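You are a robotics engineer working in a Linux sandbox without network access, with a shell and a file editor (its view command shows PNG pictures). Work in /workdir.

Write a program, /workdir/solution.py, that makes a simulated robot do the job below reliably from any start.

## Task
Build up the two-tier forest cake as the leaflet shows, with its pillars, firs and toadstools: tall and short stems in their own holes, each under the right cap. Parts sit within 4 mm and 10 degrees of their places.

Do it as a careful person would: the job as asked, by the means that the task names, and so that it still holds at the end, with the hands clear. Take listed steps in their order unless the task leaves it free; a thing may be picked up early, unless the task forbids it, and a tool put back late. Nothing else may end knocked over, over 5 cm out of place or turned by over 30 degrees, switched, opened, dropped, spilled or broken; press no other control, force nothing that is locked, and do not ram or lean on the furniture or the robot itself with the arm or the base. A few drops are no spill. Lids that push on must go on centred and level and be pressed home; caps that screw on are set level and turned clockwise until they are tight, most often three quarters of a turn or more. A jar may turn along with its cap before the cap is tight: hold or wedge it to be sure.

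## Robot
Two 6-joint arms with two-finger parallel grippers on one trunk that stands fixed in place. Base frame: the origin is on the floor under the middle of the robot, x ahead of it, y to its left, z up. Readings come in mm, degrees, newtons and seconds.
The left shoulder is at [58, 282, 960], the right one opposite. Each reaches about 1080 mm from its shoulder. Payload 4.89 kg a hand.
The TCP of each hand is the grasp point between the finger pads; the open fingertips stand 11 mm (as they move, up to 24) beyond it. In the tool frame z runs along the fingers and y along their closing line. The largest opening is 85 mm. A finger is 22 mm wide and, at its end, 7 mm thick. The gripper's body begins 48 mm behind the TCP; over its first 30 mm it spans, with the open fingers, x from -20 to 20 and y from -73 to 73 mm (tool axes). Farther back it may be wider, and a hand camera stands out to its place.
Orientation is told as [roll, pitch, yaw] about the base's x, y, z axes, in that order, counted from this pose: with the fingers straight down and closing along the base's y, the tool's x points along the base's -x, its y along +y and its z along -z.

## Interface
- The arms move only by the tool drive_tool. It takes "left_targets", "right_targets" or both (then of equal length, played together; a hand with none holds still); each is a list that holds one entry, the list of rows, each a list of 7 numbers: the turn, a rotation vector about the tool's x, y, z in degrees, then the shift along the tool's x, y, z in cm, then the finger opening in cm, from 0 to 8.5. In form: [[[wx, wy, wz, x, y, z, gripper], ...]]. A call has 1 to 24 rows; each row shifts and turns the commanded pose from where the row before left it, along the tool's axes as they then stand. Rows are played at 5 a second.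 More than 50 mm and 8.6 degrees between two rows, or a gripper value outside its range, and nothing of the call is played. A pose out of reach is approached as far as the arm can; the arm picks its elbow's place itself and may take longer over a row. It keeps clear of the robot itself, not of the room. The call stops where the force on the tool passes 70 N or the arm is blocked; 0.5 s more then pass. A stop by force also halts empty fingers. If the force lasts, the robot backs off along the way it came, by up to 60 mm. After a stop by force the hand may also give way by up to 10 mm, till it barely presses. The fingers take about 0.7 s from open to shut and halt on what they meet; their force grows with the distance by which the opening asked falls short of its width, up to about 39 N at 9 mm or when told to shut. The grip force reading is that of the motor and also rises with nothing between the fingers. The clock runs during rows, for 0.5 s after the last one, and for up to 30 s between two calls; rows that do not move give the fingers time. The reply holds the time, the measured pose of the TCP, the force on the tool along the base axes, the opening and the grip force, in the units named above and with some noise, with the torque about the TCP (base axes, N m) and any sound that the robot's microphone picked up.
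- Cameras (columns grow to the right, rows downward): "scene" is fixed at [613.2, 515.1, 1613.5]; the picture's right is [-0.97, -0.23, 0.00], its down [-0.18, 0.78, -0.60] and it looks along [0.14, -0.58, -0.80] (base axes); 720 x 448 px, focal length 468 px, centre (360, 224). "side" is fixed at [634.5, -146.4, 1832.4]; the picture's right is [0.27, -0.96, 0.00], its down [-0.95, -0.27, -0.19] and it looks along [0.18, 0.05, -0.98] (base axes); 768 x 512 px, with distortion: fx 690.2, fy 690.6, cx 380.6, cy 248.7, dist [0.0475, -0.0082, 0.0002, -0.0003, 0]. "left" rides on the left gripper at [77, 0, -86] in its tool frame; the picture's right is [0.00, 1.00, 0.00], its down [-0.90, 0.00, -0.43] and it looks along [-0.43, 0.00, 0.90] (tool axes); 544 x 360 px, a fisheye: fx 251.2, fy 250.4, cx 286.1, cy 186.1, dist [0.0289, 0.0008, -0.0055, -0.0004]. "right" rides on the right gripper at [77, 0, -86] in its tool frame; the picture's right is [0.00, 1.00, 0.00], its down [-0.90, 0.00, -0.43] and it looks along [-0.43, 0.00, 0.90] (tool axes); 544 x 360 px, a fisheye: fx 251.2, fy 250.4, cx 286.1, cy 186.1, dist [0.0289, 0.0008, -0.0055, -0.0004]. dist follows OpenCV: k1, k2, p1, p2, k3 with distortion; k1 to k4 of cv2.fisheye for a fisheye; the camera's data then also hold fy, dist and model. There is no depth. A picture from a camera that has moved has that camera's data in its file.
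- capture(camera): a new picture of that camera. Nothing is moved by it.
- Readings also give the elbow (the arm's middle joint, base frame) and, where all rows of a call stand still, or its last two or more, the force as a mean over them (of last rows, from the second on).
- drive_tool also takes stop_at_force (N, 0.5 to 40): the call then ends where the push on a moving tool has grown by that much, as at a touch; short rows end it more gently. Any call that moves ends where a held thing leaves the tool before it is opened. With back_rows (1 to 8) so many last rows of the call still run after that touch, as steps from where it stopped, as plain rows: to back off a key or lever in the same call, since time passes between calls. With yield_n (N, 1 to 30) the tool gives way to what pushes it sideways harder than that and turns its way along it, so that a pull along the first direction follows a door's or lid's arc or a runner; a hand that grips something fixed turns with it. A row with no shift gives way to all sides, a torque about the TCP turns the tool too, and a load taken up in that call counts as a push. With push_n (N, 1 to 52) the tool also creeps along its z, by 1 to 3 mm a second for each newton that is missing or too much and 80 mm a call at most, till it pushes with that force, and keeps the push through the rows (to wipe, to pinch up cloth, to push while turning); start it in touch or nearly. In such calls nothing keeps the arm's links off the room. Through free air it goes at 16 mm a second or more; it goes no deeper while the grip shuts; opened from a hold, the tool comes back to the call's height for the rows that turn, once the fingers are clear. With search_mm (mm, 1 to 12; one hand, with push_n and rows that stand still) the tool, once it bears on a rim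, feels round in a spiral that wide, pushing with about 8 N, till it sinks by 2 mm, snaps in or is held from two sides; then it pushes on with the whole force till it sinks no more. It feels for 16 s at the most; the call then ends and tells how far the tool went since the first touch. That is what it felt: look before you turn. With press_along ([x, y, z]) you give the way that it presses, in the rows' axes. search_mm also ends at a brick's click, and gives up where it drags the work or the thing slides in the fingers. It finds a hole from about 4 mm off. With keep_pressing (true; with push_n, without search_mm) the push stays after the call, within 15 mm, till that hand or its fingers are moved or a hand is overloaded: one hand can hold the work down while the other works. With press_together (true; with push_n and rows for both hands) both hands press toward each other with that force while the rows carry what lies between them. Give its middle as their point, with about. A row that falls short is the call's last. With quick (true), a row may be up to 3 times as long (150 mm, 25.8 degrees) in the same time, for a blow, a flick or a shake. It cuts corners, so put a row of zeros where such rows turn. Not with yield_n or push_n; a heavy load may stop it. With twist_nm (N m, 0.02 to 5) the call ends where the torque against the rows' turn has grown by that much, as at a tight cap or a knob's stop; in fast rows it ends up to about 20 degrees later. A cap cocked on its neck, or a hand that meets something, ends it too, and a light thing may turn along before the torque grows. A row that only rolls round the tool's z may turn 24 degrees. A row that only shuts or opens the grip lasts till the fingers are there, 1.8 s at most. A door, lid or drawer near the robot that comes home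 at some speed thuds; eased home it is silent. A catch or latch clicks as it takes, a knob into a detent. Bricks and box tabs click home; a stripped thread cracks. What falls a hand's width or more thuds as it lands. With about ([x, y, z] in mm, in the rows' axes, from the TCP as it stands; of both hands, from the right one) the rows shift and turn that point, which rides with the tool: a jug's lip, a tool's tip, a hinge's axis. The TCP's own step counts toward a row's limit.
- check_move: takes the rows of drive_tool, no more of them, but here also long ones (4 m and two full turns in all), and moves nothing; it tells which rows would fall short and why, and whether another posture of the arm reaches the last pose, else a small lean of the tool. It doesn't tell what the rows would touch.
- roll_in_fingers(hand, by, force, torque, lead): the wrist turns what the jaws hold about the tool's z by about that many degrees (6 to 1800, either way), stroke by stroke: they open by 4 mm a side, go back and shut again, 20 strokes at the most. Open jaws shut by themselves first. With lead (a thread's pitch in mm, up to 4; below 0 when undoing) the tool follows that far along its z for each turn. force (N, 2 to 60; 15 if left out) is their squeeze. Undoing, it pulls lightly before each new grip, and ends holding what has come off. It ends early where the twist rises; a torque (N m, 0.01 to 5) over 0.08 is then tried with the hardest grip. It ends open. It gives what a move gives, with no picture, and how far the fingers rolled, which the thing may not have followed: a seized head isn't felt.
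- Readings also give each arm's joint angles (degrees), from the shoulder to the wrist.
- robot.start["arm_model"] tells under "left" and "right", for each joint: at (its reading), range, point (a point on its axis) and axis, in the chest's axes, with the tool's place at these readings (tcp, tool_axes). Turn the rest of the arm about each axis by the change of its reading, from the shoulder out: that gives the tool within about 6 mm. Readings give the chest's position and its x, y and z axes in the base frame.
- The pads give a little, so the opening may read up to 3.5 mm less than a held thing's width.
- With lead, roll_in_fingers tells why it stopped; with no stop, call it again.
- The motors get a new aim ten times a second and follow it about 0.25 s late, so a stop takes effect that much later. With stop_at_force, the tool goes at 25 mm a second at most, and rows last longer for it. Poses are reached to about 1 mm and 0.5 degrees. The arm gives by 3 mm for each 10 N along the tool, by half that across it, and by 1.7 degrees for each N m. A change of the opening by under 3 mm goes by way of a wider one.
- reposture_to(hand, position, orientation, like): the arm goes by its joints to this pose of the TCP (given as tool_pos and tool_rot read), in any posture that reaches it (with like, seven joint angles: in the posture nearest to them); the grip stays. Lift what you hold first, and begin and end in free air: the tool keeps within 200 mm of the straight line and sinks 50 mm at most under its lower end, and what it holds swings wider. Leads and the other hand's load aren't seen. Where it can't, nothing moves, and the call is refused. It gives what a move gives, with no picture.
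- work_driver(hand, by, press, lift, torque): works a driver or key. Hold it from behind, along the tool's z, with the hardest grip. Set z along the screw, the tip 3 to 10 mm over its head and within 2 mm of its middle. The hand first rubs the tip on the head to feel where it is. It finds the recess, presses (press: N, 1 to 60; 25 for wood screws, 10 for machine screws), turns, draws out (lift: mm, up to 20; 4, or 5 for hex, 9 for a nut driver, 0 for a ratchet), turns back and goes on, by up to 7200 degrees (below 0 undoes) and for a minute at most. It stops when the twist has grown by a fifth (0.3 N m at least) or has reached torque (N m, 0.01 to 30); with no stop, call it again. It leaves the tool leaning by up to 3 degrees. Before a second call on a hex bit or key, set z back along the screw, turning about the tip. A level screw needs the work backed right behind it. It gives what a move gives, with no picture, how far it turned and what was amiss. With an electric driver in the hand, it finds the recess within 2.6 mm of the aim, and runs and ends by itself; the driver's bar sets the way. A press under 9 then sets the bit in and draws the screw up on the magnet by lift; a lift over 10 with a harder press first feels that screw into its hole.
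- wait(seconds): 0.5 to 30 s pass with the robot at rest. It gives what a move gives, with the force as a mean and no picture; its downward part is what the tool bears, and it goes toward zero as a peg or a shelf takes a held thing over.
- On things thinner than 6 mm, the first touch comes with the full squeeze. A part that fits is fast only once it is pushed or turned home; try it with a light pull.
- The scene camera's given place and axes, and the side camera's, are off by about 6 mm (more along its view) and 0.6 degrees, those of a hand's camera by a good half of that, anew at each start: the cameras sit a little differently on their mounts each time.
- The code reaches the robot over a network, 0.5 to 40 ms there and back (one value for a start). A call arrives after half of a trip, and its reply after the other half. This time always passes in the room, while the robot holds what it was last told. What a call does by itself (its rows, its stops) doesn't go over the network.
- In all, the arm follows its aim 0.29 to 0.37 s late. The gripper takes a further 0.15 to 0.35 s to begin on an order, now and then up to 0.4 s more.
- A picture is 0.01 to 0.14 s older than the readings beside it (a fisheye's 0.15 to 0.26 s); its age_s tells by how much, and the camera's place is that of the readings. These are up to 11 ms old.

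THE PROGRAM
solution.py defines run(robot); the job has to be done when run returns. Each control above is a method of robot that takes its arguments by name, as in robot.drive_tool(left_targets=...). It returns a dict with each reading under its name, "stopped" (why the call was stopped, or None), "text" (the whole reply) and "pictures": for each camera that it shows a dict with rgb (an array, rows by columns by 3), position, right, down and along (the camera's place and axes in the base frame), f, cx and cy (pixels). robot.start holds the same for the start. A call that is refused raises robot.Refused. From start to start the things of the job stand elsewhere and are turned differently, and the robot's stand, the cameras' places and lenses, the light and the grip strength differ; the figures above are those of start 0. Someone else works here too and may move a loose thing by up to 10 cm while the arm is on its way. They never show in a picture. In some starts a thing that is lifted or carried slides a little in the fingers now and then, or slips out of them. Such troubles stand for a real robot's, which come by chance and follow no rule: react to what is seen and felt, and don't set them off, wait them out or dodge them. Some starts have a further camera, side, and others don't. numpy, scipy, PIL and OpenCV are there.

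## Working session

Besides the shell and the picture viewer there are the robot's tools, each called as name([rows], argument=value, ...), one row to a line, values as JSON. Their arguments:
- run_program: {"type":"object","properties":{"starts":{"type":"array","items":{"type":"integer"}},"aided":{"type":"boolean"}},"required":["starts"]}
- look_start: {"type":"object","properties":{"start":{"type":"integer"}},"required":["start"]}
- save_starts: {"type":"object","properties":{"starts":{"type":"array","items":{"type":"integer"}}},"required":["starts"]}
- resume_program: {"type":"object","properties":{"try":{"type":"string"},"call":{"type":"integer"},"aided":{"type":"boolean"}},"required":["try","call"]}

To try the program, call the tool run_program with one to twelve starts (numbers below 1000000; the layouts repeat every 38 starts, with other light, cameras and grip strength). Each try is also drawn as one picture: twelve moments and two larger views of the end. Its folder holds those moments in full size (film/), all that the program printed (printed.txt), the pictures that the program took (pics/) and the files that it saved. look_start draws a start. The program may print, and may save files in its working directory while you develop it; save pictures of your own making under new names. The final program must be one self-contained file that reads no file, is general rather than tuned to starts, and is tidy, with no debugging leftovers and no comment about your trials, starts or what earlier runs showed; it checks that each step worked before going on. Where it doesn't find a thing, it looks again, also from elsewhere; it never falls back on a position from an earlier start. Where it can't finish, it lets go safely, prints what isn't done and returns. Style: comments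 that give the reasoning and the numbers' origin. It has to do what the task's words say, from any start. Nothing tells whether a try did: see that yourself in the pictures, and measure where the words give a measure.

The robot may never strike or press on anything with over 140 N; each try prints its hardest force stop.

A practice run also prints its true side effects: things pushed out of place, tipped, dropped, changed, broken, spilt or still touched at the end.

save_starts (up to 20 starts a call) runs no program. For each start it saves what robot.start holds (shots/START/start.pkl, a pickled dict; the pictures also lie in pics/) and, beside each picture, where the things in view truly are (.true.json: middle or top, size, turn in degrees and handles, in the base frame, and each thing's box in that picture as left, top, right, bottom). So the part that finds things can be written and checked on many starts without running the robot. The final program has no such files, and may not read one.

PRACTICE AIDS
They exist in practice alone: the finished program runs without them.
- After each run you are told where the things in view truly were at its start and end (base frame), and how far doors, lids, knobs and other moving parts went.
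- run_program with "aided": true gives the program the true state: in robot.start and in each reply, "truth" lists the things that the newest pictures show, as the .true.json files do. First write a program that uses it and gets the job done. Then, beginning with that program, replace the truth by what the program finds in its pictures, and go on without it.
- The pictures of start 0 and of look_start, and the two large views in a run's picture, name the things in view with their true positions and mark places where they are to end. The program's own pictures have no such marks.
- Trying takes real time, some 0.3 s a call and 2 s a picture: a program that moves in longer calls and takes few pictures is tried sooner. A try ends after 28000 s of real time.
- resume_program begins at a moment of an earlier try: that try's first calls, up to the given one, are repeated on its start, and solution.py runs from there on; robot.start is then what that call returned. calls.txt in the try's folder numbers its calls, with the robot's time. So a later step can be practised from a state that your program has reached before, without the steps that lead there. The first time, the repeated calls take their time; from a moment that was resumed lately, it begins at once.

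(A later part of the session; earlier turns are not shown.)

```bash
cd /workdir; cat src/p2_arm.py src/p3_view.py
```

```text
# ---------------------------------------------------------------------------------------------
# The arms
# ---------------------------------------------------------------------------------------------
FULL_OPENING = 85.0
PAD_HALF = 11.0
CAMERA = np.array([77.0, 0.0, -86.0])   # in the tool frame
CAMERA_AXES = turn([0.0, -25.6, 0.0]) @ turn([0.0, 0.0, 90.0])     # its right, down and along
LINK_RADIUS = 50.0


def fingertip(opening):
    """How far the fingertips stand beyond the TCP: they swing on links of 57 mm."""
    return 24.3 - 57.0 + np.sqrt(57.0 ** 2 - (opening / 2 - 5.0) ** 2)


def hand_boxes(opening):
    """The hand as boxes (x0, x1, y0, y1, z0, z1) in the tool frame, from its outline as the other
    hand's camera sees it.  The first four are the fingers."""
    tip, inner = fingertip(opening), opening / 2
    finger = [(11, inner, inner + 7, tip - 9, tip), (11, inner, inner + 14, tip - 42, tip - 9),
              (14, inner, inner + 32, tip - 56, tip - 42), (19, inner - 4, min(inner + 44, 76), tip - 75, tip - 56)]
    boxes = [(-x, x, *sorted((side * y0, side * y1)), z0, z1) for x, y0, y1, z0, z1 in finger for side in (1, -1)]
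    return np.array(boxes + [(-20, 20, -74, 74, -100, min(tip - 75, -50)),   # palm and knuckles
                             (-38, 38, -38, 38, -200, -100),                 # body
                             (38, 101, -17, 17, -125, -84),                  # camera and its bracket
                             (-55, -33, -18, 18, -130, -84)], float)         # box on the body's back


def box_points(box, spacing):
    """Points on a box's faces."""
    ranges = [np.linspace(low, high, int(np.ceil((high - low) / spacing)) + 1) for low, high in box.reshape(3, 2)]
    points = np.stack(combinations(*ranges), -1)
    return points[np.any((points == box[::2]) | (points == box[1::2]), axis=1)]


@functools.lru_cache(maxsize=None)
def hand_points(opening):
    """Points on the fingers (which may come close to a surface below them), and on the rest."""
    boxes = hand_boxes(opening)
    return (np.vstack([box_points(box, 7.5) for box in boxes[:4]]),
            np.vstack([box_points(box, 20.0 if k == 9 else 13.0) for k, box in enumerate(boxes[4:], 4)]))


class Arm:
    """One arm: its kinematics, its newest readings and its plain moves."""

    def __init__(self, robot, side):
        self.robot, self.side = robot, side
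        self.sign = 1.0 if side == "left" else -1.0
        model = robot.start["arm_model"][side]
        point, axis = np.array(model["point"]), np.array(model["axis"])
        self.base = point[0] + robot.start["chest position"]
        self.limits = np.delete(np.array(model["range"]), 2, axis=0)    # the third entry is no joint

        def in_plane(a, b):
            return norm(np.cross(a - b, axis[1]))

        self.upper, self.fore = in_plane(point[3], point[1]), in_plane(point[4], point[3])
        self.offset = abs(dot(point[5] - point[0], axis[1]))
        self.wrist = abs(dot(point[6] - point[5], axis[5]))
        self.hand = abs(dot(model["tcp"] - point[5], axis[6]))
        self.mount = np.zeros(6)    # the camera's shift and turn from its given place, in its own axes
        self.held = None            # the part in the fingers, in the tool frame
        self.read(robot.start)
        self.grip = min(self.opening, FULL_OPENING)

    def read(self, reply):
        self.p = np.array(reply[self.side + "_tool_pos"], float)
        self.R = tool_axes(*reply[self.side + "_tool_rot"])
        self.force = np.array(reply[self.side + "_force"], float)
        self.opening = reply[self.side + "_opening"]

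    def joints(self, p, R):
        """Joint angles for tool poses (elbow up, as the arm stands), and the degrees that are left
        to the nearest joint's end; these are negative for a pose out of reach."""
        z = R[..., 2]
        wrist = p - self.hand * z - self.base
        swivel = bearing(wrist) + self.sign * np.degrees(np.arcsin(np.minimum(self.offset / norm(wrist[..., :2]), 1)))
        ahead, sideways = heading(swivel), heading(swivel + 90)
        link = unit(np.cross(z, sideways))
        end = wrist - self.wrist * link
        out, height = dot(end, ahead), end[..., 2]
        cosine = (out ** 2 + height ** 2 - self.upper ** 2 - self.fore ** 2) / (2 * self.upper * self.fore)
        bend = np.arccos(np.clip(cosine, -1, 1))
        lift = np.arctan2(out, height) - np.arctan2(self.fore * np.sin(bend), self.upper + self.fore * np.cos(bend))
        pitch = lift + bend + np.pi / 2 - np.arctan2(dot(link, ahead), link[..., 2])
        lean = np.pi / 2 + self.sign * np.arcsin(np.clip(dot(z, sideways), -1, 1))
        roll = -self.sign * np.arctan2(dot(np.cross(-link, R[..., 0]), z), dot(-link, R[..., 0]))
        q = np.stack([-self.sign * swivel, *np.degrees([lift, bend, pitch, lean, roll])], -1)
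        slack = np.minimum(q - self.limits[:, 0], self.limits[:, 1] - q)
        # A nearly straight elbow gains hardly any reach, so its last degrees count for little.
        slack[..., 2] -= 10.0
        return q, slack.min(axis=-1)

    def chain(self, q):
        """For joint angles: the TCP, the tool's axes, and points along the arm's links."""
        swivel = -self.sign * q[..., 0]
        ahead, sideways = heading(swivel), heading(swivel + 90)

        def direction(angle):
            angle = np.radians(angle)[..., None]
            return np.sin(angle) * ahead + np.cos(angle) * UP

        elbow = self.base + self.upper * direction(q[..., 1])
        end = elbow + self.fore * direction(q[..., 1] + q[..., 2])
        slant = q[..., 1] + q[..., 2] - q[..., 3] + 90
        link = direction(slant)
        inner = end - self.sign * self.offset * sideways
        wrist = inner + self.wrist * link
        lean, roll = np.radians(q[..., 4:5] - 90), -self.sign * np.radians(q[..., 5:6])
        z = np.cos(lean) * direction(slant + 90) + self.sign * np.sin(lean) * sideways
        x = -np.cos(roll) * link - np.sin(roll) * np.cross(z, link)
        p = wrist + self.hand * z
        corners = [elbow, end, inner, wrist, p - 200 * z]
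        links = [a + (b - a) * t for a, b, count in zip(corners, corners[1:], (8, 3, 2, 2))
                 for t in np.arange(1, count + 1) / count]
        return p, np.stack([x, np.cross(z, x), z], -1), np.stack(links, -2)

    def body(self, p, R, opening):
        """For tool poses: points on the fingers, and on the rest of the hand and the arm."""
        fingers, rest = (points @ np.swapaxes(R, -1, -2) + p[..., None, :] for points in hand_points(round(opening)))
        links = self.chain(self.joints(p, R)[0])[2]
        shell = links[..., None, :] + LINK_RADIUS * np.vstack([np.eye(3), -np.eye(3)])
        return fingers, np.concatenate([rest, shell.reshape(*links.shape[:-2], -1, 3)], axis=-2)

    def follow(self, poses, rest=0, **options):
        """Plays tool poses, one row each, then rows that stand still.  Rows are steps, and they are
        counted from the measured pose, so that no error adds up.  Returns why it stopped, or None."""
        rows, p, R = [], self.p, self.R
        for goal, axes in poses:
            rows.append([*turn_vector(R.T @ axes), *(R.T @ (goal - p) / 10), self.grip / 10])
            p, R = goal, axes
        rows = np.array(rows + [[0, 0, 0, 0, 0, 0, self.grip / 10]] * rest).tolist()
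        for first in range(0, len(rows), 24):
            reply = self.robot.drive_tool(**{self.side + "_targets": [rows[first:first + 24]]}, **options)
            self.read(reply)
            if reply["stopped"]:
                return reply["stopped"]
        return None

    def move(self, p, R=None, step=40.0, rest=0, **options):
        """Moves in a straight line."""
        R = self.R if R is None else R
        spin = turn_vector(R @ self.R.T)
        count = int(max(norm(p - self.p) / step, norm(spin) / 7.5)) + 1
        return self.follow([(self.p + (p - self.p) * t, turn(spin * t) @ self.R)
                            for t in np.arange(1, count + 1) / count], rest, **options)

    def settle(self, p, R, within=0.45, tries=4):
        """The joints stick by about a millimetre: asks for the rest of the way till the pose is met."""
        for _ in range(tries):
            if norm(p - self.p) < within and norm(turn_vector(R @ self.R.T)) < 0.3:
                break
            self.move(p, R)

        """Opens or shuts; the fingers begin up to 0.75 s late and need up to 0.7 s."""
        self.grip = float(np.clip(opening, 0.0, FULL_OPENING))
        self.follow([], rest=4)

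    def look(self):
        """A picture from this hand.  It is up to 0.26 s old, so the arm first stands still."""
        self.follow([], rest=1)
        view = View(self.robot.capture(camera=self.side)["pictures"][self.side], self.mount)
        view.hide_hand(self)
        return view


# ---------------------------------------------------------------------------------------------
# Pictures
# ---------------------------------------------------------------------------------------------
# Colours as brightness, green over red and green over blue (logarithms, counted from the table's
# colour), and how far each strays with the shade; read off the parts in close-up pictures.
COLOURS = {name: np.array(rows) for name, rows in {
    "board": [(-0.29, 0.25, 0.32), (0.6, 0.08, 0.10)],
    "rack": [(-0.22, -0.14, 0.07), (0.4, 0.05, 0.07)],
    "slate": [(-0.57, 0.11, -0.22), (0.4, 0.06, 0.06)],
    "fir": [(-0.79, 0.34, 0.11), (0.4, 0.12, 0.09)],
    "red": [(-0.30, -0.55, -0.15), (0.5, 0.20, 0.10)],
    "yellow": [(-0.14, -0.08, 0.44), (0.5, 0.08, 0.13)],
    "brown": [(-0.39, -0.19, 0.0), (0.35, 0.055, 0.07)],
    "cream": [(0.0, 0.03, -0.02), (0.6, 0.08, 0.12)],
}.items()}


class View:
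    """A picture with its camera."""

    def __init__(self, picture, mount=np.zeros(6), tint=None):
        self.picture = picture
        self.tint = tint    # the table's colour as this camera shows it
        self.rgb = picture["rgb"].astype(np.float32)
        self.grey = self.rgb.mean(axis=2)
        # Logarithms make an edge as strong in shadow as in light; the 12 keeps the grain of black down.
        self.log = np.log(cv2.GaussianBlur(self.rgb, (0, 0), 0.7) + 12.0)
        self.free = np.ones(self.grey.shape, np.uint8)      # 1 where the picture shows the scene
        if picture.get("model") == "fisheye":
            rows, columns = np.indices(self.grey.shape)
            self.free[np.hypot(columns - picture["cx"], rows - picture["cy"]) > 1.1 * picture["f"]] = 0
        left, _, right = np.linalg.svd(np.stack([picture[k] for k in ("right", "down", "along")], 1))
        self.given_axes = left @ right
        self.remount(mount)
        self.hands = []     # (boxes, place, axes) of the hands, which may hide things
        self.maps = {}

    def remount(self, mount):
        self.eye = self.picture["position"] + self.given_axes @ mount[:3]
        self.axes = self.given_axes @ turn(mount[3:])

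    def project(self, points):
        """Pixel (column, row) of base-frame points."""
        camera = self.picture
        x, y, z = np.moveaxis((points - self.eye) @ self.axes, -1, 0)
        if camera.get("model") == "fisheye":
            radius = np.hypot(x, y) + 1e-9
            angle = np.arctan2(radius, z)
            scale = angle * np.polyval([*camera["dist"][::-1], 1.0], np.minimum(angle, 1.5) ** 2) / radius
        else:
            scale = 1 / np.maximum(z, 1.0)
            if "dist" in camera:    # the tangential terms stay far below a pixel
                scale = scale * np.polyval([*camera["dist"][1::-1], 1.0], np.minimum((x * x + y * y) * scale ** 2, 2))
        return np.stack([camera["cx"] + camera["f"] * x * scale,
                         camera["cy"] + camera.get("fy", camera["f"]) * y * scale], -1)

    @staticmethod
    def sample(image, pixels):
        """Values of an image at pixels of any array shape; 0 outside it."""
        flat = pixels.reshape(-1, 2).astype(np.float32)
        padded = np.pad(flat, ((0, -len(flat) % 1024 or 1024), (0, 0))).reshape(-1, 1024, 2)    # remap wants a picture
        values = cv2.remap(image, padded, None, cv2.INTER_LINEAR)
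        return values.reshape(-1, *image.shape[2:])[:len(flat)].reshape(pixels.shape[:-1] + image.shape[2:])

    def shows(self, pixels):
        return self.sample(self.free, pixels) > 0

    def likeness(self, name):
        """How well each pixel fits a colour, 0 to 1.  The cream parts are hardly told from the table
        by their colour, but what faces upward on them is whiter: "spot" marks such small patches."""
        if name not in self.maps:
            if name == "spot":
                raised = cv2.morphologyEx(self.log[..., 2], cv2.MORPH_TOPHAT, (disc(11, 1, 11) > 0.5).astype(np.uint8))
                bluer = (self.log[..., 2] - self.log[..., 0]) - np.float32(self.tint[2] - self.tint[0])
                self.maps[name] = np.clip(raised / 0.2 - 0.15, 0, 1) * np.clip(bluer / 0.08 - 0.9, 0, 1)
            else:
                colour = (self.log - self.tint) @ np.array([[1 / 3, -1, 0], [1 / 3, 1, 1], [1 / 3, 0, -1]])
                mean, spread = COLOURS[name]
                self.maps[name] = np.exp(-0.5 * np.sum(((colour - mean) / spread) ** 2, axis=2)).astype(np.float32)
        return self.maps[name]

    def edge_field(self):
        """Each pixel's edge as a vector at twice its normal's angle, so that dark-to-light and
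        light-to-dark count alike.  Faint edges reach nearly the same length, 1, as strong ones."""
        gx, gy = (cv2.Sobel(self.log, -1, *order, scale=1 / 8) for order in ((1, 0), (0, 1)))
        field = np.stack([dot(gx, gx) - dot(gy, gy), 2 * dot(gx, gy)], -1)
        strength = norm(field)
        floor = 4 * np.percentile(strength[self.free > 0], 30) + 1e-4       # keeps the grain down
        return (field / (cv2.dilate(strength, np.ones((3, 3), np.uint8)) + floor)[..., None]).astype(np.float32)

    def behind_hands(self, points):
        return np.any([boxes_block(boxes + np.array([-1, 1] * 3), p, R, self.eye, points) for boxes, p, R in self.hands], axis=0)

    def hide_hand(self, arm):
        """Marks where a hand covers the picture."""
        for box in hand_boxes(arm.opening)[:9 if norm(arm.p - self.eye) < 125 else None]:
            points = box_points(box + 0.7 * np.array([-1, 1] * 3), 20.0) @ arm.R.T + arm.p
            points = points[(points - self.eye) @ self.axes[:, 2] > 5]
            if len(points) > 2:
                cv2.fillConvexPoly(self.free, cv2.convexHull(self.project(points).round().astype(np.int32)), 0)

    def flat(self, image, middle, half, size):
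        """An image laid out on the level plane round a point, at size mm a cell (rows along x, columns
        along y), and where that is in sight."""
        x, y = [np.arange(-round(h / size), round(h / size) + 1) * size for h in np.broadcast_to(half, 2)]
        pixels = self.project(middle + np.stack(np.broadcast_arrays(x[:, None], y, 0.0), -1))
        return self.sample(image, pixels), self.shows(pixels)


def disc(radius, size, half):
    """A square of cells, half mm to each side, that holds 1 within a radius and 0 outside it."""
    steps = np.arange(-round(half / size), round(half / size) + 1) * size
    return np.clip((radius - np.hypot(steps[:, None], steps)) / size + 0.5, 0, 1).astype(np.float32)


def hole_map(view, middle, half, radius, size):
    """How much each cell of the plane round a point looks like the middle of a dark hole, -1 to 1."""
    rim = round((radius + 3.0) / size) * size
    image, seen = view.flat(view.log.mean(axis=2), middle, round(half / size) * size + rim, size)
    template = 1 - disc(radius, size, rim)
    match = cv2.matchTemplate(image, template, cv2.TM_CCOEFF_NORMED)
    whole = cv2.matchTemplate(seen.astype(np.float32), np.ones_like(template), cv2.TM_CCORR) > 0.9 * template.size
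    return np.where(whole, match, 0.0)


def find_hole(view, mouth, radius, search):
    """The middle of a hole's mouth within search mm of where it is expected, or None."""
    if unit(view.eye - mouth)[2] < 0.35:    # seen so flat that it is a slit
        return None
    match = hole_map(view, mouth, search, radius, 0.5)
    if match.max() < 0.7:
        return None
    mouth = mouth + [*(np.array(np.unravel_index(match.argmax(), match.shape)) - len(match) // 2) * 0.5, 0.0]
    # The rim is where it gets brighter fastest along each spoke; a circle is laid through that.
    spokes, steps = heading(np.arange(32) * 360 / 32), np.arange(radius - 2.2, radius + 2.2, 0.1)
    pixels = view.project(mouth + spokes[:, None] * steps[:, None])
    profiles = map_coordinates(view.grey, [pixels[..., 1], pixels[..., 0]], order=3, prefilter=False, mode="nearest")
    rim = steps[gaussian_filter1d(profiles, 3, axis=1, order=1, mode="nearest").argmax(axis=1)]
    fit = least_squares(lambda c: spokes[:, :2] @ c[:2] + c[2] - rim, [0, 0, radius], loss="cauchy", f_scale=0.2)
    if np.median(abs(fit.fun)) > 0.3 or abs(fit.x[2] - radius) > 0.8:
        return None
    return mouth + [*fit.x[:2], 0.0]


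def match_holes(views, holes, middle, search, yaws):
    """The pose (x, y, yaw) near middle at which a pattern of holes fits the views best, and how well."""
    extent = np.ceil(max(norm(mouth[:2]) for mouth, _ in holes)) + 1
    maps = {(z, radius): np.max([hole_map(view, np.array([*middle[:2], z]), extent + search, radius, 1.0)
                                 for view in views], axis=0).clip(0) ** 2
            for z, radius in {(mouth[2], radius) for mouth, radius in holes}}
    width, best = 2 * int(search) + 1, (-1.0, None)
    for yaw in yaws:
        total = 0
        for mouth, radius in holes:
            x, y = (on_table((0, 0, yaw), mouth)[:2] + extent).round().astype(int)
            total = total + maps[mouth[2], radius][x:x + width, y:y + width] / len(holes)
        if total.max() > best[0]:
            shift = np.array(np.unravel_index(total.argmax(), total.shape)) - int(search)
            best = (total.max(), np.array([*(middle[:2] + shift), yaw]))
    return best[1], best[0]


def sight_holes(view, pose, holes, search):
    """Those of a body's holes that a view shows: their places on the body, and where they are seen."""
    found = [(mouth, find_hole(view, on_table(pose, mouth), radius, search)) for mouth, radius in holes]
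    found = [pair for pair in found if pair[1] is not None]
    return np.array([pair[0] for pair in found]).reshape(-1, 3), np.array([pair[1] for pair in found]).reshape(-1, 3)


def fit_pose(pose, mouths, seen):
    """Moves a body's pose so that its holes lie where they were seen; the old pose counts a little,
    which settles what a single hole leaves open."""
    def misfit(x):
        return np.r_[(on_table(x, mouths) - seen)[:, :2].ravel(), 0.03 * (x - pose) * [1, 1, 3]]

    fit = least_squares(misfit, pose, loss="soft_l1", f_scale=0.4)
    return fit.x, norm(on_table(fit.x, mouths) - seen)


def calibrate(cake, shots):
    """Fits the cake's pose and the mounts of the hand cameras to the holes seen in shots, a list of
    (arm, view).  Returns the pose, and the typical misfit in pixels."""
    arms = list(dict.fromkeys(arm for arm, _ in shots))
    for search in (9.0, 3.0):
        sightings = []
        for arm, view in shots:
            view.remount(arm.mount)
            mouths, seen = sight_holes(view, cake, CAKE_HOLES, search)
            sightings.append((arms.index(arm), view, mouths, view.project(seen)))
        count = sum(len(mouths) for _, _, mouths, _ in sightings)
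        if count < 3 * len(shots):
            raise Trouble("too few of the cake's holes are in sight")

        def misfit(x):
            mounts, errors = x[3:].reshape(-1, 6), []
            for index, view, mouths, pixels in sightings:
                view.remount(mounts[index])
                errors.append((view.project(on_table(x[:3], mouths)) - pixels).ravel())
            # A mount is off by about 2 mm across its view, 5 along it and 0.25 degrees; a hole is seen to 0.4 pixels.
            return np.concatenate(errors + [(0.4 * mounts / [2, 2, 5, 0.25, 0.25, 0.25]).ravel()])

        fit = least_squares(misfit, np.concatenate([cake] + [arm.mount for arm in arms]), loss="soft_l1", f_scale=0.6)
        cake = fit.x[:3]
        for arm, mount in zip(arms, fit.x[3:].reshape(-1, 6)):
            arm.mount = mount
    for arm, view in shots:
        view.remount(arm.mount)
    return cake, np.median(abs(fit.fun[:2 * count]))
```

```bash
cd /workdir; cat src/p4_bench.py src/p5_find.py
```

```text
# ---------------------------------------------------------------------------------------------
# What stands on the table
# ---------------------------------------------------------------------------------------------
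CELL = 1.5
CORNER = np.array([450.0, -900.0])      # of the grid of heights, which covers what the arms reach
GRID = np.stack(np.indices((640, 1200)), -1) * CELL + CORNER
MARGINS = (1.5, 3.0, 4.5, 7.5, 12.0, 18.0)


def cells(points):
    index = ((points[..., :2] - CORNER) / CELL + 0.5).astype(np.int32)
    return index[..., 0].clip(0, GRID.shape[0] - 1), index[..., 1].clip(0, GRID.shape[1] - 1)


class Relief:
    """The height of everything on the table, widened by each of the margins.  The hand comes and
    goes straight up and down, so a pose is free if all of the hand is above the relief."""

    def __init__(self, heights):
        self.levels = []
        for step in np.diff(MARGINS, prepend=0.0):
            heights = cv2.dilate(heights, (disc(step, CELL, step) > 0.2).astype(np.uint8))
            self.levels.append(heights)

    def room(self, fingers, rest):
        """How much room the hand has, from 0 (none) to 4.  The fingers, whose place is known best, get
        by with the smaller margins, and with 1 mm under their tips."""
        at_fingers, at_rest = cells(fingers), cells(rest)
        return sum(np.all(fingers[..., 2] > self.levels[k][at_fingers] + 1.0, axis=-1)
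                   & np.all(rest[..., 2] > self.levels[k + 2][at_rest] + MARGINS[k + 2], axis=-1) for k in range(4))

    def lift(self, points):
        """How far points have to rise to clear everything by the widest margin."""
        return np.max(self.levels[-1][cells(points)] + MARGINS[-1] - points[..., 2], axis=-1)


class Bench:
    """The things of the job, as far as they have been found."""

    def __init__(self):
        self.cake = None        # its pose: x, y, yaw
        self.trays = {}         # by kind
        self.loose = []         # parts that are still to be built in
        self.built = {}         # the others, by their seat
        self.surveyed = False

    def parts(self, without=()):
        return [part for part in self.loose + list(self.built.values()) if part not in without]

    def floor(self, points):
        """The height of the surface that a thing would rest on at these places."""
        x, y = points[..., 0], points[..., 1]
        height = np.full(x.shape, TABLE, np.float32)
        for tray in self.trays.values():
            c, s, _ = heading(tray.pose[2])
            u, v = x - tray.pose[0], y - tray.pose[1]
            height[(abs(c * u + s * v) < tray.half[0]) & (abs(c * v - s * u) < tray.half[1])] = tray.top
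        if self.cake is not None:
            distance = np.hypot(x - self.cake[0], y - self.cake[1])
            height[distance < BOARD_RADIUS] = BOARD_TOP
            height[distance < CAKE_RADIUS] = CAKE_TOP
        return height

    def hidden(self, eye, points, without=()):
        """Which points something on the table hides from an eye."""
        hidden = np.zeros(len(points), bool)
        for part in self.parts(without) + [Part("cake", [*self.cake[:2], TABLE - 0.5])]:
            # Only a part near the lines of sight needs the full test.
            reach = np.hypot(part.length / 2, part.outline[:, 1].max())
            if len(points) and norm(np.cross(unit(points - eye), part.middle - eye)).min() < reach:
                hidden |= part.blocks(eye, points)
        for tray in self.trays.values():
            hidden |= tray.blocks(eye, points)
        return hidden

    def relief(self, without=()):
        heights = self.floor(GRID)
        slices = [np.vstack(pair) for part in self.parts(without) for rings in [part.rings(3.0, 24)]
                  for pair in zip(rings, rings[1:])]
        layer = np.zeros_like(heights)
        for points in sorted(slices, key=lambda points: points[:, 2].max()):
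            cv2.fillConvexPoly(layer, cv2.convexHull(np.stack(cells(points)[::-1], -1)), points[:, 2].max())
        heights = np.maximum(heights, layer)
        # Away from the job's things the table has not been looked at closely, so it counts as taken:
        # by boxes and the like, and behind the cake by the leaflet, which leans back and is 280 high.
        known = heights > TABLE
        for part in without:
            known[cells(part.rings())] = True
        distance = CELL * cv2.distanceTransform((~known).astype(np.uint8), cv2.DIST_L2, 5).clip(0, 1000)
        behind = GRID[..., 0].astype(np.float32) - (self.cake[0] + 185.0 if self.cake is not None else 900.0)
        unknown = np.maximum(np.clip(2 * (distance - 90), 0, 65), np.clip(2 * np.minimum(behind, distance - 15), 0, 280))
        if not self.surveyed:
            unknown = np.maximum(unknown, 120.0)    # as high as a pillar in the rack
        return Relief(np.maximum(heights, TABLE + unknown).astype(np.float32))


# ---------------------------------------------------------------------------------------------
# Getting about
# ---------------------------------------------------------------------------------------------
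ARM_GAP = 35.0      # kept between the two arms
SLACK = 4.0         # degrees kept from the joints' ends


class Rig:
    """The two arms over the bench."""

    def __init__(self, robot):
        self.robot = robot
        self.arms = [Arm(robot, "left"), Arm(robot, "right")]
        self.bench = Bench()

    def other(self, arm):
        return self.arms[arm is self.arms[0]]

    def cloud(self, arm, p, R):
        """Points all over an arm and what it holds."""
        points = list(arm.body(p, R, arm.opening))
        if arm.held:
            points.append(arm.held.rings(8.0, 8).reshape(-1, 3) @ np.swapaxes(R, -1, -2) + p[..., None, :])
        return np.concatenate(points, axis=-2)

    def near_other(self, arm, points):
        other = self.other(arm)
        tree = cKDTree(self.cloud(other, other.p, other.R))
        return np.isfinite(tree.query(points.reshape(-1, 3), distance_upper_bound=ARM_GAP)[0]).any()

    def route(self, arm, p, R, relief):
        """Poses that lead from above the arm's pose to above a goal, or None.  The joints turn evenly,
        so none runs into its end; the hand rises once, as far as it has to, and sinks once."""
        t = np.linspace(0, 1, 90)[:, None]
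        direct = (1 - t) * arm.joints(arm.p, arm.R)[0] + t * arm.joints(p, R)[0]
        for tuck in (0.0, 20.0, 45.0):     # bending the elbow on the way draws the hand in
            places, axes, _ = arm.chain(direct + tuck * np.sin(np.pi * t) * [0, -0.5, 1, 0.5, 0, 0])
            heights = np.maximum(places[:, 2] + relief.lift(self.cloud(arm, places, axes)),
                                 np.linspace(arm.p[2], p[2], len(t)))
            heights = maximum_filter1d(heights, 3)
            places[:, 2] = np.minimum(np.maximum.accumulate(heights), np.maximum.accumulate(heights[::-1])[::-1])
            if arm.joints(places, axes)[1].min() > 0:
                return places, axes
        return None

    def travel(self, arm, p, R, relief=None, descend=True):
        """Takes a hand to a pose, or to the end of the route straight above it."""
        relief = relief or self.bench.relief()
        route = self.route(arm, p, R, relief)
        if route is None:
            raise Trouble(f"the {arm.side} arm finds no way to {p.round()}")
        places, axes = route
        swept = self.cloud(arm, np.vstack([places[::3], places[-1], p]), np.concatenate([axes[::3], [R, R]]))
        if self.near_other(arm, swept) and not self.parked(self.other(arm)):
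            self.park(self.other(arm))
        # Rows of at most 35 mm and 7.5 degrees; the robot rounds corners, which the margins allow for.
        rotations = Rotation.from_matrix(axes)
        turns = np.degrees((rotations[1:] * rotations[:-1].inv()).magnitude())
        clock = np.r_[0, np.cumsum(np.maximum(norm(np.diff(places, axis=0)) / 35, turns / 7.5) + 1e-6)]
        ticks = np.linspace(0, clock[-1], int(clock[-1]) + 2)[1:]
        rows = zip(np.stack([np.interp(ticks, clock, v) for v in places.T], -1), Slerp(clock, rotations)(ticks).as_matrix())
        stop = (places[0, 2] - arm.p[2] > 2 and arm.move(places[0])) or arm.follow(rows)
        if stop or norm(arm.p - places[-1]) > 8:
            raise Trouble(f"the {arm.side} arm was held up on its way: {stop}")
        if descend and places[-1, 2] - p[2] > 2:
            arm.move(p, R)

    @staticmethod
    def rest_place(arm):
        return np.array([480.0, arm.sign * 520.0, 1050.0])

    def parked(self, arm):
        return norm(arm.p - self.rest_place(arm)) < 20

    def park(self, arm):
        if not self.parked(arm):
            self.travel(arm, self.rest_place(arm), tool_axes(0, 0, 0))

    def shoot(self, arm):
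        """A picture from a hand where it stands, with the hands that may hide things in it."""
        view = arm.look()
        view.hands = [(hand_boxes(a.opening)[:9 if a is arm else None], a.p, a.R) for a in self.arms]
        return view

    def vantage(self, arm, points, cost, distance=200.0, without=(), relief=None):
        """A tool pose from which the arm's camera sees points, or None.  cost rates the directions from
        the points to the camera; 1 weighs as much as a degree off the ideal direction."""
        relief = relief or self.bench.relief()
        other, target = self.other(arm), points.mean(axis=0)
        azimuth, elevation, twist, stretch = combinations(
            np.arange(0, 360, 15), (-15, 0, 15, 30, 45, 60, 75, 89), np.arange(0, 360, 20), (1.0, 1.3))
        outward = heading(azimuth) * np.cos(np.radians(elevation))[:, None] + np.outer(np.sin(np.radians(elevation)), UP)
        right = heading(azimuth + 90)
        aim = np.stack([right, np.cross(right, outward), -outward], -1)
        # The target shows a little above the picture's middle, away from the fingers.
        R = aim @ turn(np.outer(twist, UP)) @ turn([-8.0, 0.0, 0.0]) @ CAMERA_AXES.T
        eyes = target + distance * stretch[:, None] * outward
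        p = eyes - R @ CAMERA
        q, slack = arm.joints(p, R)
        costs = (cost(outward) + 60 * (stretch - 1) + 0.06 * abs(q - arm.joints(arm.p, arm.R)[0]).max(axis=1)
                 + 0.5 * np.maximum(angle_between(R[..., 2], -UP) - 60, 0))
        usable = (slack > 2 * SLACK) & (relief.lift((p + 24 * R[..., 2])[:, None]) < 0)
        best, sight = (np.inf, None), {}
        for k in np.flatnonzero(usable)[np.argsort(costs[usable])]:
            if costs[k] > best[0]:
                break
            key = tuple(eyes[k].round())
            if key not in sight:
                hidden = self.bench.hidden(eyes[k], points, without)
                sight[key] = np.mean(hidden | boxes_block(hand_boxes(other.opening), other.p, other.R, eyes[k], points))
            total = costs[k] + 150 * sight[key]
            if total < best[0]:
                cloud = self.cloud(arm, p[k], R[k])
                if relief.lift(cloud) < 0 and not (other.held and self.near_other(arm, cloud)):
                    best = (total, (p[k], R[k]))
        return best[1]

    def observe(self, arm, points, cost, distance=200.0, without=()):
        """Takes an arm's camera to where it sees points well, and returns its picture."""
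        relief = self.bench.relief()
        pose = self.vantage(arm, points, cost, distance, without, relief)
        if pose is None:
            raise Trouble(f"the {arm.side} camera cannot get to see {points.mean(axis=0).round()}")
        self.travel(arm, *pose, relief)
        return self.shoot(arm)


def looking_from(azimuth, elevation):
    """A cost for Rig.vantage that asks for one direction."""
    ideal = heading(azimuth) * np.cos(np.radians(elevation)) + UP * np.sin(np.radians(elevation))
    return lambda outward: angle_between(outward, ideal)
# ---------------------------------------------------------------------------------------------
# Finding things
# ---------------------------------------------------------------------------------------------
OFFSETS = np.arange(-14.0, 14.1, 0.5)       # pixels across an expected edge at which it is looked for
SCATTER = np.random.default_rng(0).normal(size=(400, 6))


def freedoms(shifts=(), turns=()):
    """The ways a thing may be off, as rows of a shift and a turn, each of the size to be expected."""
    return np.array([[*shift, 0, 0, 0] for shift in shifts] + [[0, 0, 0, *spin] for spin in turns], float)


def leeway(level, height, lean, spin=0.0):
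    return freedoms(np.diag([level, level, height]), np.diag([lean, lean, spin]))


class Match:
    """A thing's edges laid over pictures.  For each point of them that is in sight: how much there is
    an edge at each offset across it, and how far it shifts as the thing moves."""

    def __init__(self, thing, views, bench, without=()):
        self.thing = thing
        profiles, slopes, weights, rims = [np.zeros((0, len(OFFSETS)))], [np.zeros((0, 6))], [[]], [[]]
        self.sight = 0.0        # how many whole sights of the thing the views add up to
        for view in views:
            points, directions = thing.edges(view.eye)
            count = len(points)
            keep = view.shows(view.project(points)) & ~view.behind_hands(points)
            points, directions = points[keep], directions[keep]
            keep = ~bench.hidden(view.eye, points, without)
            points, directions = points[keep], directions[keep]
            if len(points) < 8:
                continue
            pixels = view.project(points)
            jacobian = view.project(points[:, None] + np.eye(3)) - pixels[:, None]
            along = np.einsum("nk,nkj->nj", directions, jacobian)
            normal = unit(along[:, ::-1] * [1, -1])
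            doubled = np.stack([normal[:, 0] ** 2 - normal[:, 1] ** 2, 2 * normal[:, 0] * normal[:, 1]], -1)
            field = view.sample(view.edge_field, pixels[:, None] + OFFSETS[:, None] * normal[:, None])
            profiles.append(dot(field, doubled[:, None]))
            slope = dot(jacobian, normal[:, None])
            slopes.append(np.hstack([slope, np.radians(np.cross(points - thing.middle, slope))]))
            weights.append(np.minimum(norm(along), 1.5))        # by the edge's length in the picture
            rims.append(abs(directions @ thing.axis) < 0.01)
            self.sight += len(points) / count
        self.profiles, self.slopes, self.weights = np.vstack(profiles), np.vstack(slopes), np.concatenate(weights)
        self.rims = np.concatenate(rims)
        self.score = self.rate(self.profiles[:, abs(OFFSETS) < 0.6].max(axis=1))

    def rate(self, found):
        """A score from 0 to 1.  Rims and flanks both have to fit, as any long edge would do for a flank."""
        overall = self.weights @ found / (self.weights.sum() + 10)
        rims, flanks = ((weights @ found + 10 * overall) / (weights.sum() + 10)
                        for weights in (self.weights * self.rims, self.weights * (1 - self.rims)))
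        return np.sqrt(np.maximum(rims, 0) * np.maximum(flanks, 0))

    def shifted(self, step):
        rotation = turn(step[3:])
        return self.thing.moved(rotation, self.thing.middle - rotation @ self.thing.middle + step[:3])

    def scatter(self, ways, blur):
        """The best of many trial steps, and its score."""
        trials = SCATTER[:, :len(ways)] * np.linspace(0, 1.1, len(SCATTER))[:, None] ** 0.5
        index = np.rint((self.slopes @ (trials @ ways).T - OFFSETS[0]) * 2).astype(int).clip(0, len(OFFSETS) - 1)
        profiles = gaussian_filter1d(self.profiles, 2 * blur, axis=1)
        scores = self.rate(np.take_along_axis(profiles, index, axis=1))
        best = np.argmax(scores - 0.003 * dot(trials, trials))
        return trials[best] @ ways, scores[best]

    def polish(self, ways, so_far):
        """The step that draws each point to the edge beside it, by least squares.  Edges are seen to
        about a pixel, and neighbouring points err together, so that each counts for a tenth."""
        slopes, x = self.slopes @ ways.T, np.zeros(len(ways))
        so_far = so_far @ np.linalg.pinv(ways)
        for width in (1.6, 1.6, 1.2, 1.2, 0.9, 0.9, 0.9, 0.9):
            pull = self.profiles.clip(0) ** 2 * np.exp(-0.5 * ((OFFSETS - (slopes @ x)[:, None]) / width) ** 2)
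            mass = pull.sum(axis=1) + 1e-9
            weighted = slopes.T * (0.3 * self.weights * mass / (mass + 1))
            x = np.linalg.solve(weighted @ slopes + np.eye(len(ways)), weighted @ (pull @ OFFSETS / mass) - so_far)
        return x @ ways


def fit(thing, views, bench, ways, without=()):
    """Moves a thing, in the given ways, to where the pictures show its edges, and scores it."""
    without, total = [thing, *without], np.zeros(6)
    for stage in range(4):
        match = Match(thing, views, bench, without)
        step = match.scatter(ways / (1 + 2 * stage), 1.5 - 0.7 * stage)[0] if stage < 2 else match.polish(ways, total)
        thing, total = match.shifted(step), total + step
    match = Match(thing, views, bench, without)
    thing.score, thing.sight = match.score, match.sight
    return thing


def facing(views, point, count):
    """The nearest views that have a point in their picture."""
    views = [view for view in views if view.shows(view.project(point))]
    return sorted(views, key=lambda view: norm(view.eye - point))[:count]


def colour_map(views, name, points):
    """How well points have a colour in all views; near views count for more."""
    total = weights = 1e-3
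    for view in views:
        pixels = view.project(points)
        weight = view.shows(pixels) / (1 + (norm(points - view.eye) / 300) ** 4)
        total, weights = total + weight * view.sample(view.likeness(name), pixels), weights + weight
    return (total / (weights + 0.15)).astype(np.float32)


def level_grid(middle, half, size, z):
    x, y = [middle[k] + np.arange(-half[k], half[k] + 1e-6, size) for k in (0, 1)]
    return np.stack(np.broadcast_arrays(x[:, None], y, z), -1)


def best_match(image, template):
    match = cv2.filter2D(image, -1, template.astype(np.float32), borderType=cv2.BORDER_CONSTANT)
    return match.max(), np.unravel_index(match.argmax(), match.shape)


def find_cake(views):
    """The middle of the cake, roughly, by its green board; or None."""
    grid = level_grid((850, 0), (400, 700), 4.0, BOARD_TOP)
    ring = disc(BOARD_RADIUS, 4.0, 172) - disc(CAKE_RADIUS + 4, 4.0, 172)
    score, at = best_match(colour_map(views, "board", grid), (2 * ring - disc(170, 4.0, 172)) / ring.sum())
    return grid[at][:2] if score > 0.15 else None


def find_tray(kind, views, bench):
    """The rack or the slate, by its colour and then by its rim; or None."""
    half, top = TRAYS[kind]
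    grid, patch = level_grid(bench.cake, (320, 640), 4.0, top), level_grid((0, 0), (168, 168), 4.0, 0.0)
    image, found = colour_map(views, kind, grid), []
    for yaw in range(0, 180, 6):
        outside = np.max(abs(patch @ turn(UP * yaw))[..., :2] - half, axis=-1)
        score, at = best_match(image, (2.0 * (outside < 0) - (outside < 18)) / np.sum(outside < 0))
        found.append((score, *grid[at][:2], yaw))
    score, *pose = max(found)
    tray = Tray(kind, pose)
    tray = fit(tray, facing(views, tray.middle, 6), bench, leeway(5, 0, 0, 3))
    return tray if score > 0.15 and tray.score > 0.25 else None


def usual_leeway(part):
    """How far off a part that rests somewhere may be from a first guess."""
    if part.kind in CAPS:
        return leeway(4, 2, 10)
    if part.lean < 20:
        return leeway(3, 0.4, 1.5)
    level, down = across(part.axis)
    return freedoms([3 * level, part.length / 8 * part.axis, 1.5 * down], [4 * level, 10 * UP])


def colour_fit(part, views, bench, without=()):
    """How well the part has its colour where the views show it, 0 to 1."""
    name = part.kind if part.kind in COLOURS else "cream"
    heights = np.linspace(0.7, 0.85, 5) if part.kind == "tier" else np.linspace(0.35, 0.75, 5)
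    found = [0.0]
    for view in views:
        points = part.at(heights * part.length)
        points = points + unit(view.eye - points) * part.radius(heights * part.length)[:, None]
        pixels = view.project(points)
        seen = view.shows(pixels) & ~view.behind_hands(points) & ~bench.hidden(view.eye, points, [part, *without])
        found += list(view.sample(view.likeness(name), pixels)[seen])
    return np.mean(found)


def peaks(image, shapes, count):
    """The cells at which an image best shows one of the shapes on an empty ground, and which shape."""
    matches = []
    for shape in shapes:
        ground = cv2.dilate(shape, disc(3, 1, 3).round().astype(np.uint8)) - shape
        matches.append(cv2.filter2D(image, -1, shape / shape.sum() - 0.8 * ground / ground.sum()))
    match = np.max(matches, axis=0)
    found = np.argwhere((match == cv2.dilate(match, np.ones((9, 9), np.uint8))) & (match > 0.06))
    found = sorted(map(tuple, found), key=lambda at: -match[at])[:count]
    return [(at, int(np.argmax([match[at] for match in matches]))) for at in found]


def guesses(wanted, views, bench, middle, half):
    """Poses at which parts may be: in the rack's holes, and wherever their colour shows at the height
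    at which it would if they stood or lay there."""
    size = 2.5
    floor = level_grid(middle, half, size, 0.0)
    floor[..., 2] = bench.floor(floor)
    patch = level_grid((0, 0), (70, 70), size, 0.0)

    @functools.lru_cache(maxsize=None)
    def image(colour, height):
        return colour_map(views, colour, floor + UP * height)

    for kind, number in wanted.items():
        length, radius = OUTLINE[kind][-1, 0], OUTLINE[kind][:, 1].max()
        colour = kind if kind in COLOURS else "spot"
        height, width = (10.0, radius) if kind in CAPS else (38.0, 10.0) if kind == "fir" else (length - 5, 7.0)
        for at, _ in peaks(image(colour, height), [disc(width, size, 30)], number + 5):
            yield Part(kind, floor[at])
        if kind in CAPS or kind == "tier":
            continue
        for mouth in on_table(bench.trays["rack"].pose, RACK_MOUTHS) if "rack" in bench.trays else ():
            yield Part(kind, mouth - UP * (RACK_PILLAR_DEPTH if kind == "pillar" else PEG))
        # Lying, a part rests on its widest ring and its top end.  Only a fir's crown is green.
        dip, height, centre, extent = (10.0, 11.5, 46.0, 24.0) if kind == "fir" else (3.0, radius - 0.7, length / 2, length / 2)
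        ways = heading(np.arange(0, 180.0, 15))
        shapes = [((abs(patch @ way) < extent) & (abs(patch @ np.cross(UP, way)) < 0.75 * radius)).astype(np.float32) for way in ways]
        for at, k in peaks(image(colour, 11.0), shapes, number + 3):
            for sign in (1, -1):
                axis = unit(sign * ways[k] - np.tan(np.radians(dip)) * UP * (kind != "pillar"))
                yield Part(kind, floor[at] + UP * height - centre * axis, axis)


def confirm(part, views, bench, without=()):
    """A guess, fitted to the pictures, or None if they do not bear it out."""
    views = facing(views, part.middle, 6)
    if colour_fit(part, views, bench, without) < 0.15:
        return None
    match = Match(part, views[:4], bench, without)
    step, score = match.scatter(usual_leeway(part), 1.5)
    if score < 0.06:
        return None
    part = fit(match.shifted(step), views, bench, usual_leeway(part), without)
    core = part.at(np.linspace(0.3 if part.lean < 20 else 0.1, 0.9, 9) * part.length)
    if part.score < 0.15 or np.any(core[:, 2] < bench.floor(core)) or colour_fit(part, views, bench, without) < 0.25:
        return None
    return part


def find_parts(wanted, views, bench, middle, half):
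    """Looks for parts (a number of each kind) in a stretch of the table, and adds them to the bench.
    The best fits come first, as a part also half fits guesses of other kinds at its place."""
    known = bench.parts()
    found = [confirm(guess, views, bench) for guess in guesses(wanted, views, bench, middle, half)
             if not any(guess.overlaps(part) for part in known)]
    wanted = dict(wanted)
    for part in sorted(filter(None, found), key=lambda part: -part.score):
        if wanted[part.kind] and not any(part.overlaps(other) for other in bench.parts()):
            wanted[part.kind] -= 1
            bench.loose.append(part)
    return found
```

```bash
cd /workdir; cat dev/build.sh dev/rec.py dev/env.py dev/fake.py dev/data.py dev/t3.py dev/survey0.py
```

```text
#!/bin/bash
# build.sh [extra files...] : concatenates the source parts
cd /workdir
python3 - "$@" <<'P'
import sys,glob
parts=[open(f).read().strip('\n') for f in sorted(glob.glob('src/p[0-9]*.py'))+sys.argv[1:]]
open('solution.py','w').write('\n\n\n'.join(parts)+'\n')
P
python3 -c "import ast;ast.parse(open('solution.py').read())" && wc -l solution.py

# ---- development only -------------------------------------------------------------------------
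import pickle as _pickle, traceback as _tb
class Recorder:
    def __init__(s,robot):
        s._r=robot;s.start=robot.start;s.Refused=robot.Refused;s.log=[]
        _pickle.dump(robot.start,open('start.pk','wb'))
    def __getattr__(s,name):
        f=getattr(s._r,name)
        def call(**kw):
            r=f(**kw)
            q=dict(r);q['pictures']={c:{k:v for k,v in p.items() if k!='rgb'} for c,p in r.get('pictures',{}).items()}
            s.log.append((name,kw,q));return r
        return call
_run=run
def run(robot):
    r=Recorder(robot)
    try: _run(r)
    except Exception: _tb.print_exc(file=__import__('sys').stdout)
    finally:
        _pickle.dump(r.log,open('log.pk','wb'));print('calls',len(r.log),'pics',sum(n=='capture' for n,_,_ in r.log));print('\n'*2500)
"""exec's the source parts into one namespace, for offline work."""
import sys,os,time;sys.path.insert(0,'/workdir/dev')
from common import load,save,pickle,glob,truth,json
for _f in sorted(glob.glob('/workdir/src/p[0-9]*.py')): exec(compile(open(_f).read(),_f,'exec'))
np.set_printoptions(precision=2,suppress=True,linewidth=200)
class Rb:
    def __init__(s,n): s.start=load(n)
def read_run(d):
    """start, and the log with pictures put back."""
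    d=d if d.startswith('/') else '/workdir/runs/'+d
    st=pickle.load(open(d+'/start.pk','rb'));log=pickle.load(open(d+'/log.pk','rb'))
    fs=iter(sorted((f for f in glob.glob(d+'/pics/*.png') if '/000_' not in f),key=lambda f:int(os.path.basename(f).split('_')[0])))
    for n,kw,r in log:
        for c,p in r['pictures'].items():
            f=next(fs);assert f.endswith(c+'.png');p['rgb']=cv2.imread(f)[...,::-1].copy()
    return st,log
class Replay:
    class Refused(Exception): pass
    def __init__(s,d): s.start,s.log=read_run(d);s.k=0
    def __getattr__(s,name):
        def call(**kw):
            n,k,r=s.log[s.k];s.k+=1;assert n==name,(s.k,n,name);return r
        return call
def all_views(d):
    """A rig and (arm, view, call) for every capture of a run."""
    r=Replay(d);rig=Rig(r);out=[]
    for k,(n,kw,q) in enumerate(r.log,1):
        if 'left_tool_pos' in q: [a.read(q) for a in rig.arms]
        if n=='capture':
            a=rig.arms[kw['camera']=='right'];v=View(q['pictures'][a.side]);v.hide_hand(a)
            v.hands=[(hand_boxes(b.opening)[:9 if b is a else None],b.p,b.R) for b in rig.arms];out.append((a,v,k))
    return r,rig,out
def sheet(ims,n):
    ims=list(ims);ims+=[ims[0]*0]*(-len(ims)%n)
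    return np.vstack([np.hstack(ims[i:i+n]) for i in range(0,len(ims),n)])
if os.path.exists('/workdir/v/a.png'): os.remove('/workdir/v/a.png')
"""A kinematic stand-in for the robot: moves are exact, pictures are those of the start."""
class Fake:
    class Refused(Exception): pass
    def __init__(s,n):
        s.start=load(n);s.state={k:v for k,v in s.start.items() if k.startswith(('left_','right_'))};s.n=0;s.rows=0
        s.pose={a:[np.array(s.start[a+'_tool_pos'],float),tool_axes(*s.start[a+'_tool_rot'])] for a in ('left','right')}
    def drive_tool(s,left_targets=None,right_targets=None,**kw):
        s.n+=1
        for a,t in (('left',left_targets),('right',right_targets)):
            if t is None: continue
            p,R=s.pose[a];assert len(t[0])<=24
            for r in t[0]:
                assert norm(np.array(r[3:6]))<=5 and norm(np.array(r[:3]))<=8.6,r
                p=p+R@r[3:6]*10;R=R@turn(r[:3]);s.state[a+'_opening']=r[6]*10;s.rows+=1
            s.pose[a]=[p,R];s.state[a+'_tool_pos']=p
            s.state[a+'_tool_rot']=Rotation.from_matrix(R@np.diag([-1.,1,-1])).as_euler('xyz',degrees=True)
        return dict(s.state,stopped=None,text='',pictures={})
    def capture(s,camera):
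        print('  capture',camera,s.state[camera+'_tool_pos'],s.state[camera+'_tool_rot'],s.n,s.rows,round(time.process_time(),1))
        return dict(s.state,stopped=None,text='',pictures=s.start['pictures'])
exec(open('/workdir/dev/env.py').read())
NAMES={'cake pillar':'pillar','small cake tier':'tier','tall toadstool stem':'tall','short toadstool stem':'short','red toadstool cap':'red','yellow toadstool cap':'yellow','brown toadstool cap':'brown'}
RUNS=sorted(os.path.basename(d) for d in glob.glob('/workdir/runs/00[89]_*'))
def dataset(d):
    r,rig,vs=all_views(d);s=int(d.split('start')[1]);T=truth(s)
    c=[t for t in T if t['name']=='forest cake'][0]
    shots=[(a,v) for a,v,_ in vs]
    rig.bench.cake,_=calibrate(np.array([*c['centre'][:2],c['yaw']]),shots[2:6]+shots[11:15])
    for a,v in shots: v.remount(a.mount)
    return rig,shots,[t for t in T if t['name'] in NAMES]
def crop(v,P,half=45,scale=3,draw=()):
    c=v.project(P);M=np.array([[scale,0,(half-c[0])*scale],[0,scale,(half-c[1])*scale]])
    im=cv2.warpAffine(v.picture['rgb'],M,(2*half*scale,)*2,flags=cv2.INTER_CUBIC)
    for px,col in draw:
        for u in px: 
            u=(M@[*u,1]).round().astype(int)
            if 0<=u[0]<len(im) and 0<=u[1]<len(im): cv2.circle(im,tuple(map(int,u)),0 if scale<4 else 1,col,-1)
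    return im
def board_tint(views,B):
    L=[]
    for v in views:
        pts=np.array([*B.cake[:2],BOARD_TOP])+heading(np.arange(0,360,3))*140;px=v.project(pts);L+=list(v.sample(v.log,px)[v.shows(px)&~B.hidden(v.eye,pts)])
    return np.median(L,axis=0)-[-.3,-.05,-.37]
def full(d):
    rig,shots,T=dataset(d)
    for a in rig.arms:
        vs=[v for b,v in shots if b is a];t=board_tint(vs,rig.bench)
        for v in vs: v.tint=t
    return rig,[v for _,v in shots],T
def nearest(P,T):
    c=[(norm(P.middle-t['centre']),k) for k,t in enumerate(T) if NAMES[t['name']]==P.kind]
    return T[min(c)[1]] if c else None
def overlay(P,v,B,half=32,scale=4,others=()):
    dr=[]
    for Q,col in ((P,(0,255,255)),)+tuple((o,(255,0,255)) for o in others):
        pts,_=Q.edges(v.eye);ok=~B.hidden(v.eye,pts,[P,Q])&~v.behind_hands(pts);dr.append((v.project(pts[ok]),col))
    im=crop(v,P.middle,half,scale);im=np.clip(im*(170/max(np.percentile(im,90),60)),0,255).astype(np.uint8);c=v.project(P.middle)
    for px,col in dr:
        for u in ((px-c+half)*scale).round().astype(int):
            if 0<=u.min() and u.max()<len(im)-1: im[u[1]:u[1]+1,u[0]:u[0]+2]=col
    return im
exec(open('/workdir/dev/data.py').read())
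for d in sys.argv[1:] or RUNS:
    rig,views,T=full(d);B=rig.bench;t0=time.time()
    for k in TRAYS: B.trays[k]=find_tray(k,views,B)
    t1=time.time();C=find_parts(STOCK,views,B,B.cake,(280,620));print(d,len(C),len(B.loose),round(time.time()-t1),[round(t.score,2) for t in B.trays.values()]);C=list(filter(None,C))
    low={}
    for P in B.loose:
        t=nearest(P,T);e=None if t is None or norm(P.middle-t['centre'])>15 else P.middle-t['centre']
        riv=max([(round(float(Q.score),2),Q.kind) for Q in C if Q.overlaps(P) and (Q.kind!=P.kind or Q.axis@P.axis<.5)],default=(0,''))
        low[P.kind]=round(float(P.score),2)
        if P.score<.3 or P.lean>8 or riv[0]>.7*P.score or (e is None and P.kind not in('fir','red')) or (e is not None and norm(e)>2.5):
            print(f'   {P.kind:7s}{P.score:.2f} sight {P.sight:.1f} lean {P.lean:5.1f}',P.middle.round(),'' if e is None else f"err {e.round(1)} tilt {t['tilt']}",riv)
    print('   low',low,'false',sorted([(round(float(Q.score),2),Q.kind,int(Q.lean)) for Q in C if not any(Q.overlaps(P) for P in B.loose)])[::-1][:4])
    for t in T:
        if min(norm(P.middle-t['centre']) for P in B.loose if P.kind==NAMES[t['name']])>10: print('   MISSED',t['name'],t['centre'],t['tilt'])
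def table_tint(view):
    image, seen = view.flat(view.log, np.array([850.0, 0.0, TABLE]), (200, 500), 5.0)
    return np.median(image[seen], axis=0)
def find_cake(views):
    middle, half, size = np.array([850.0, 0.0, BOARD_TOP]), (400, 700), 4.0
    green = count = 0
    for view in views:
        c=view.log-table_tint(view)
        like=np.exp(-((c[...,1]-c[...,0]-.25)**2+(c[...,1]-c[...,2]-.32)**2)/(2*.09**2)).astype(np.float32)
        image, seen = view.flat(like, middle, half, size)
        green, count = green + image * seen, count + seen
    ring = disc(BOARD_RADIUS, size, 172) - disc(CAKE_RADIUS + 4, size, 172)
    template = (2 * ring - disc(170, size, 172)) / ring.sum()
    match = cv2.filter2D((green / np.maximum(count, 1)).astype(np.float32), -1, template, borderType=cv2.BORDER_CONSTANT)
    return middle[:2] + size * (np.array(np.unravel_index(match.argmax(), match.shape)) - np.array(match.shape) // 2), match.max()
def run(robot):
    rig=Rig(robot);B=rig.bench;L,R=rig.arms
    views=[]
    for arm in rig.arms:
        rig.travel(arm,np.array([700,arm.sign*190-90,1060.]),tool_axes(0,0,0))
        views.append(rig.shoot(arm))
    c,score=find_cake(views);print('cake',c,score)
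    B.cake=np.array([*c,0.])
    shots=[]
    def at(x,y,z=TABLE): return np.array([[B.cake[0]+x,B.cake[1]+y,z]])
    for arm in rig.arms:
        for az,el in ((180,89),(180,50),(arm.sign*90,50),(arm.sign*20,62)):
            shots.append((arm,rig.observe(arm,at(0,0,CAKE_TOP+1),looking_from(az,el),215)))
        for x,y,az,el in ((-130,230,180,65),(60,230,60,70),(-130,400,135,60),(60,400,90,60),(-30,300,-100,55)):
            shots.append((arm,rig.observe(arm,at(x,arm.sign*y,TABLE+30),looking_from(arm.sign*az,el),260)))
        rig.park(arm)
    pose,score=match_holes([v for _,v in shots[:2]+shots[9:11]],CAKE_HOLES,B.cake,16,np.arange(0,360,2.));print(pose,score)
    print(calibrate(pose,shots[:4]+shots[9:13]),L.mount,R.mount)
    print([t for t in robot.start.get('truth',[]) if t['name']=='forest cake'])
```

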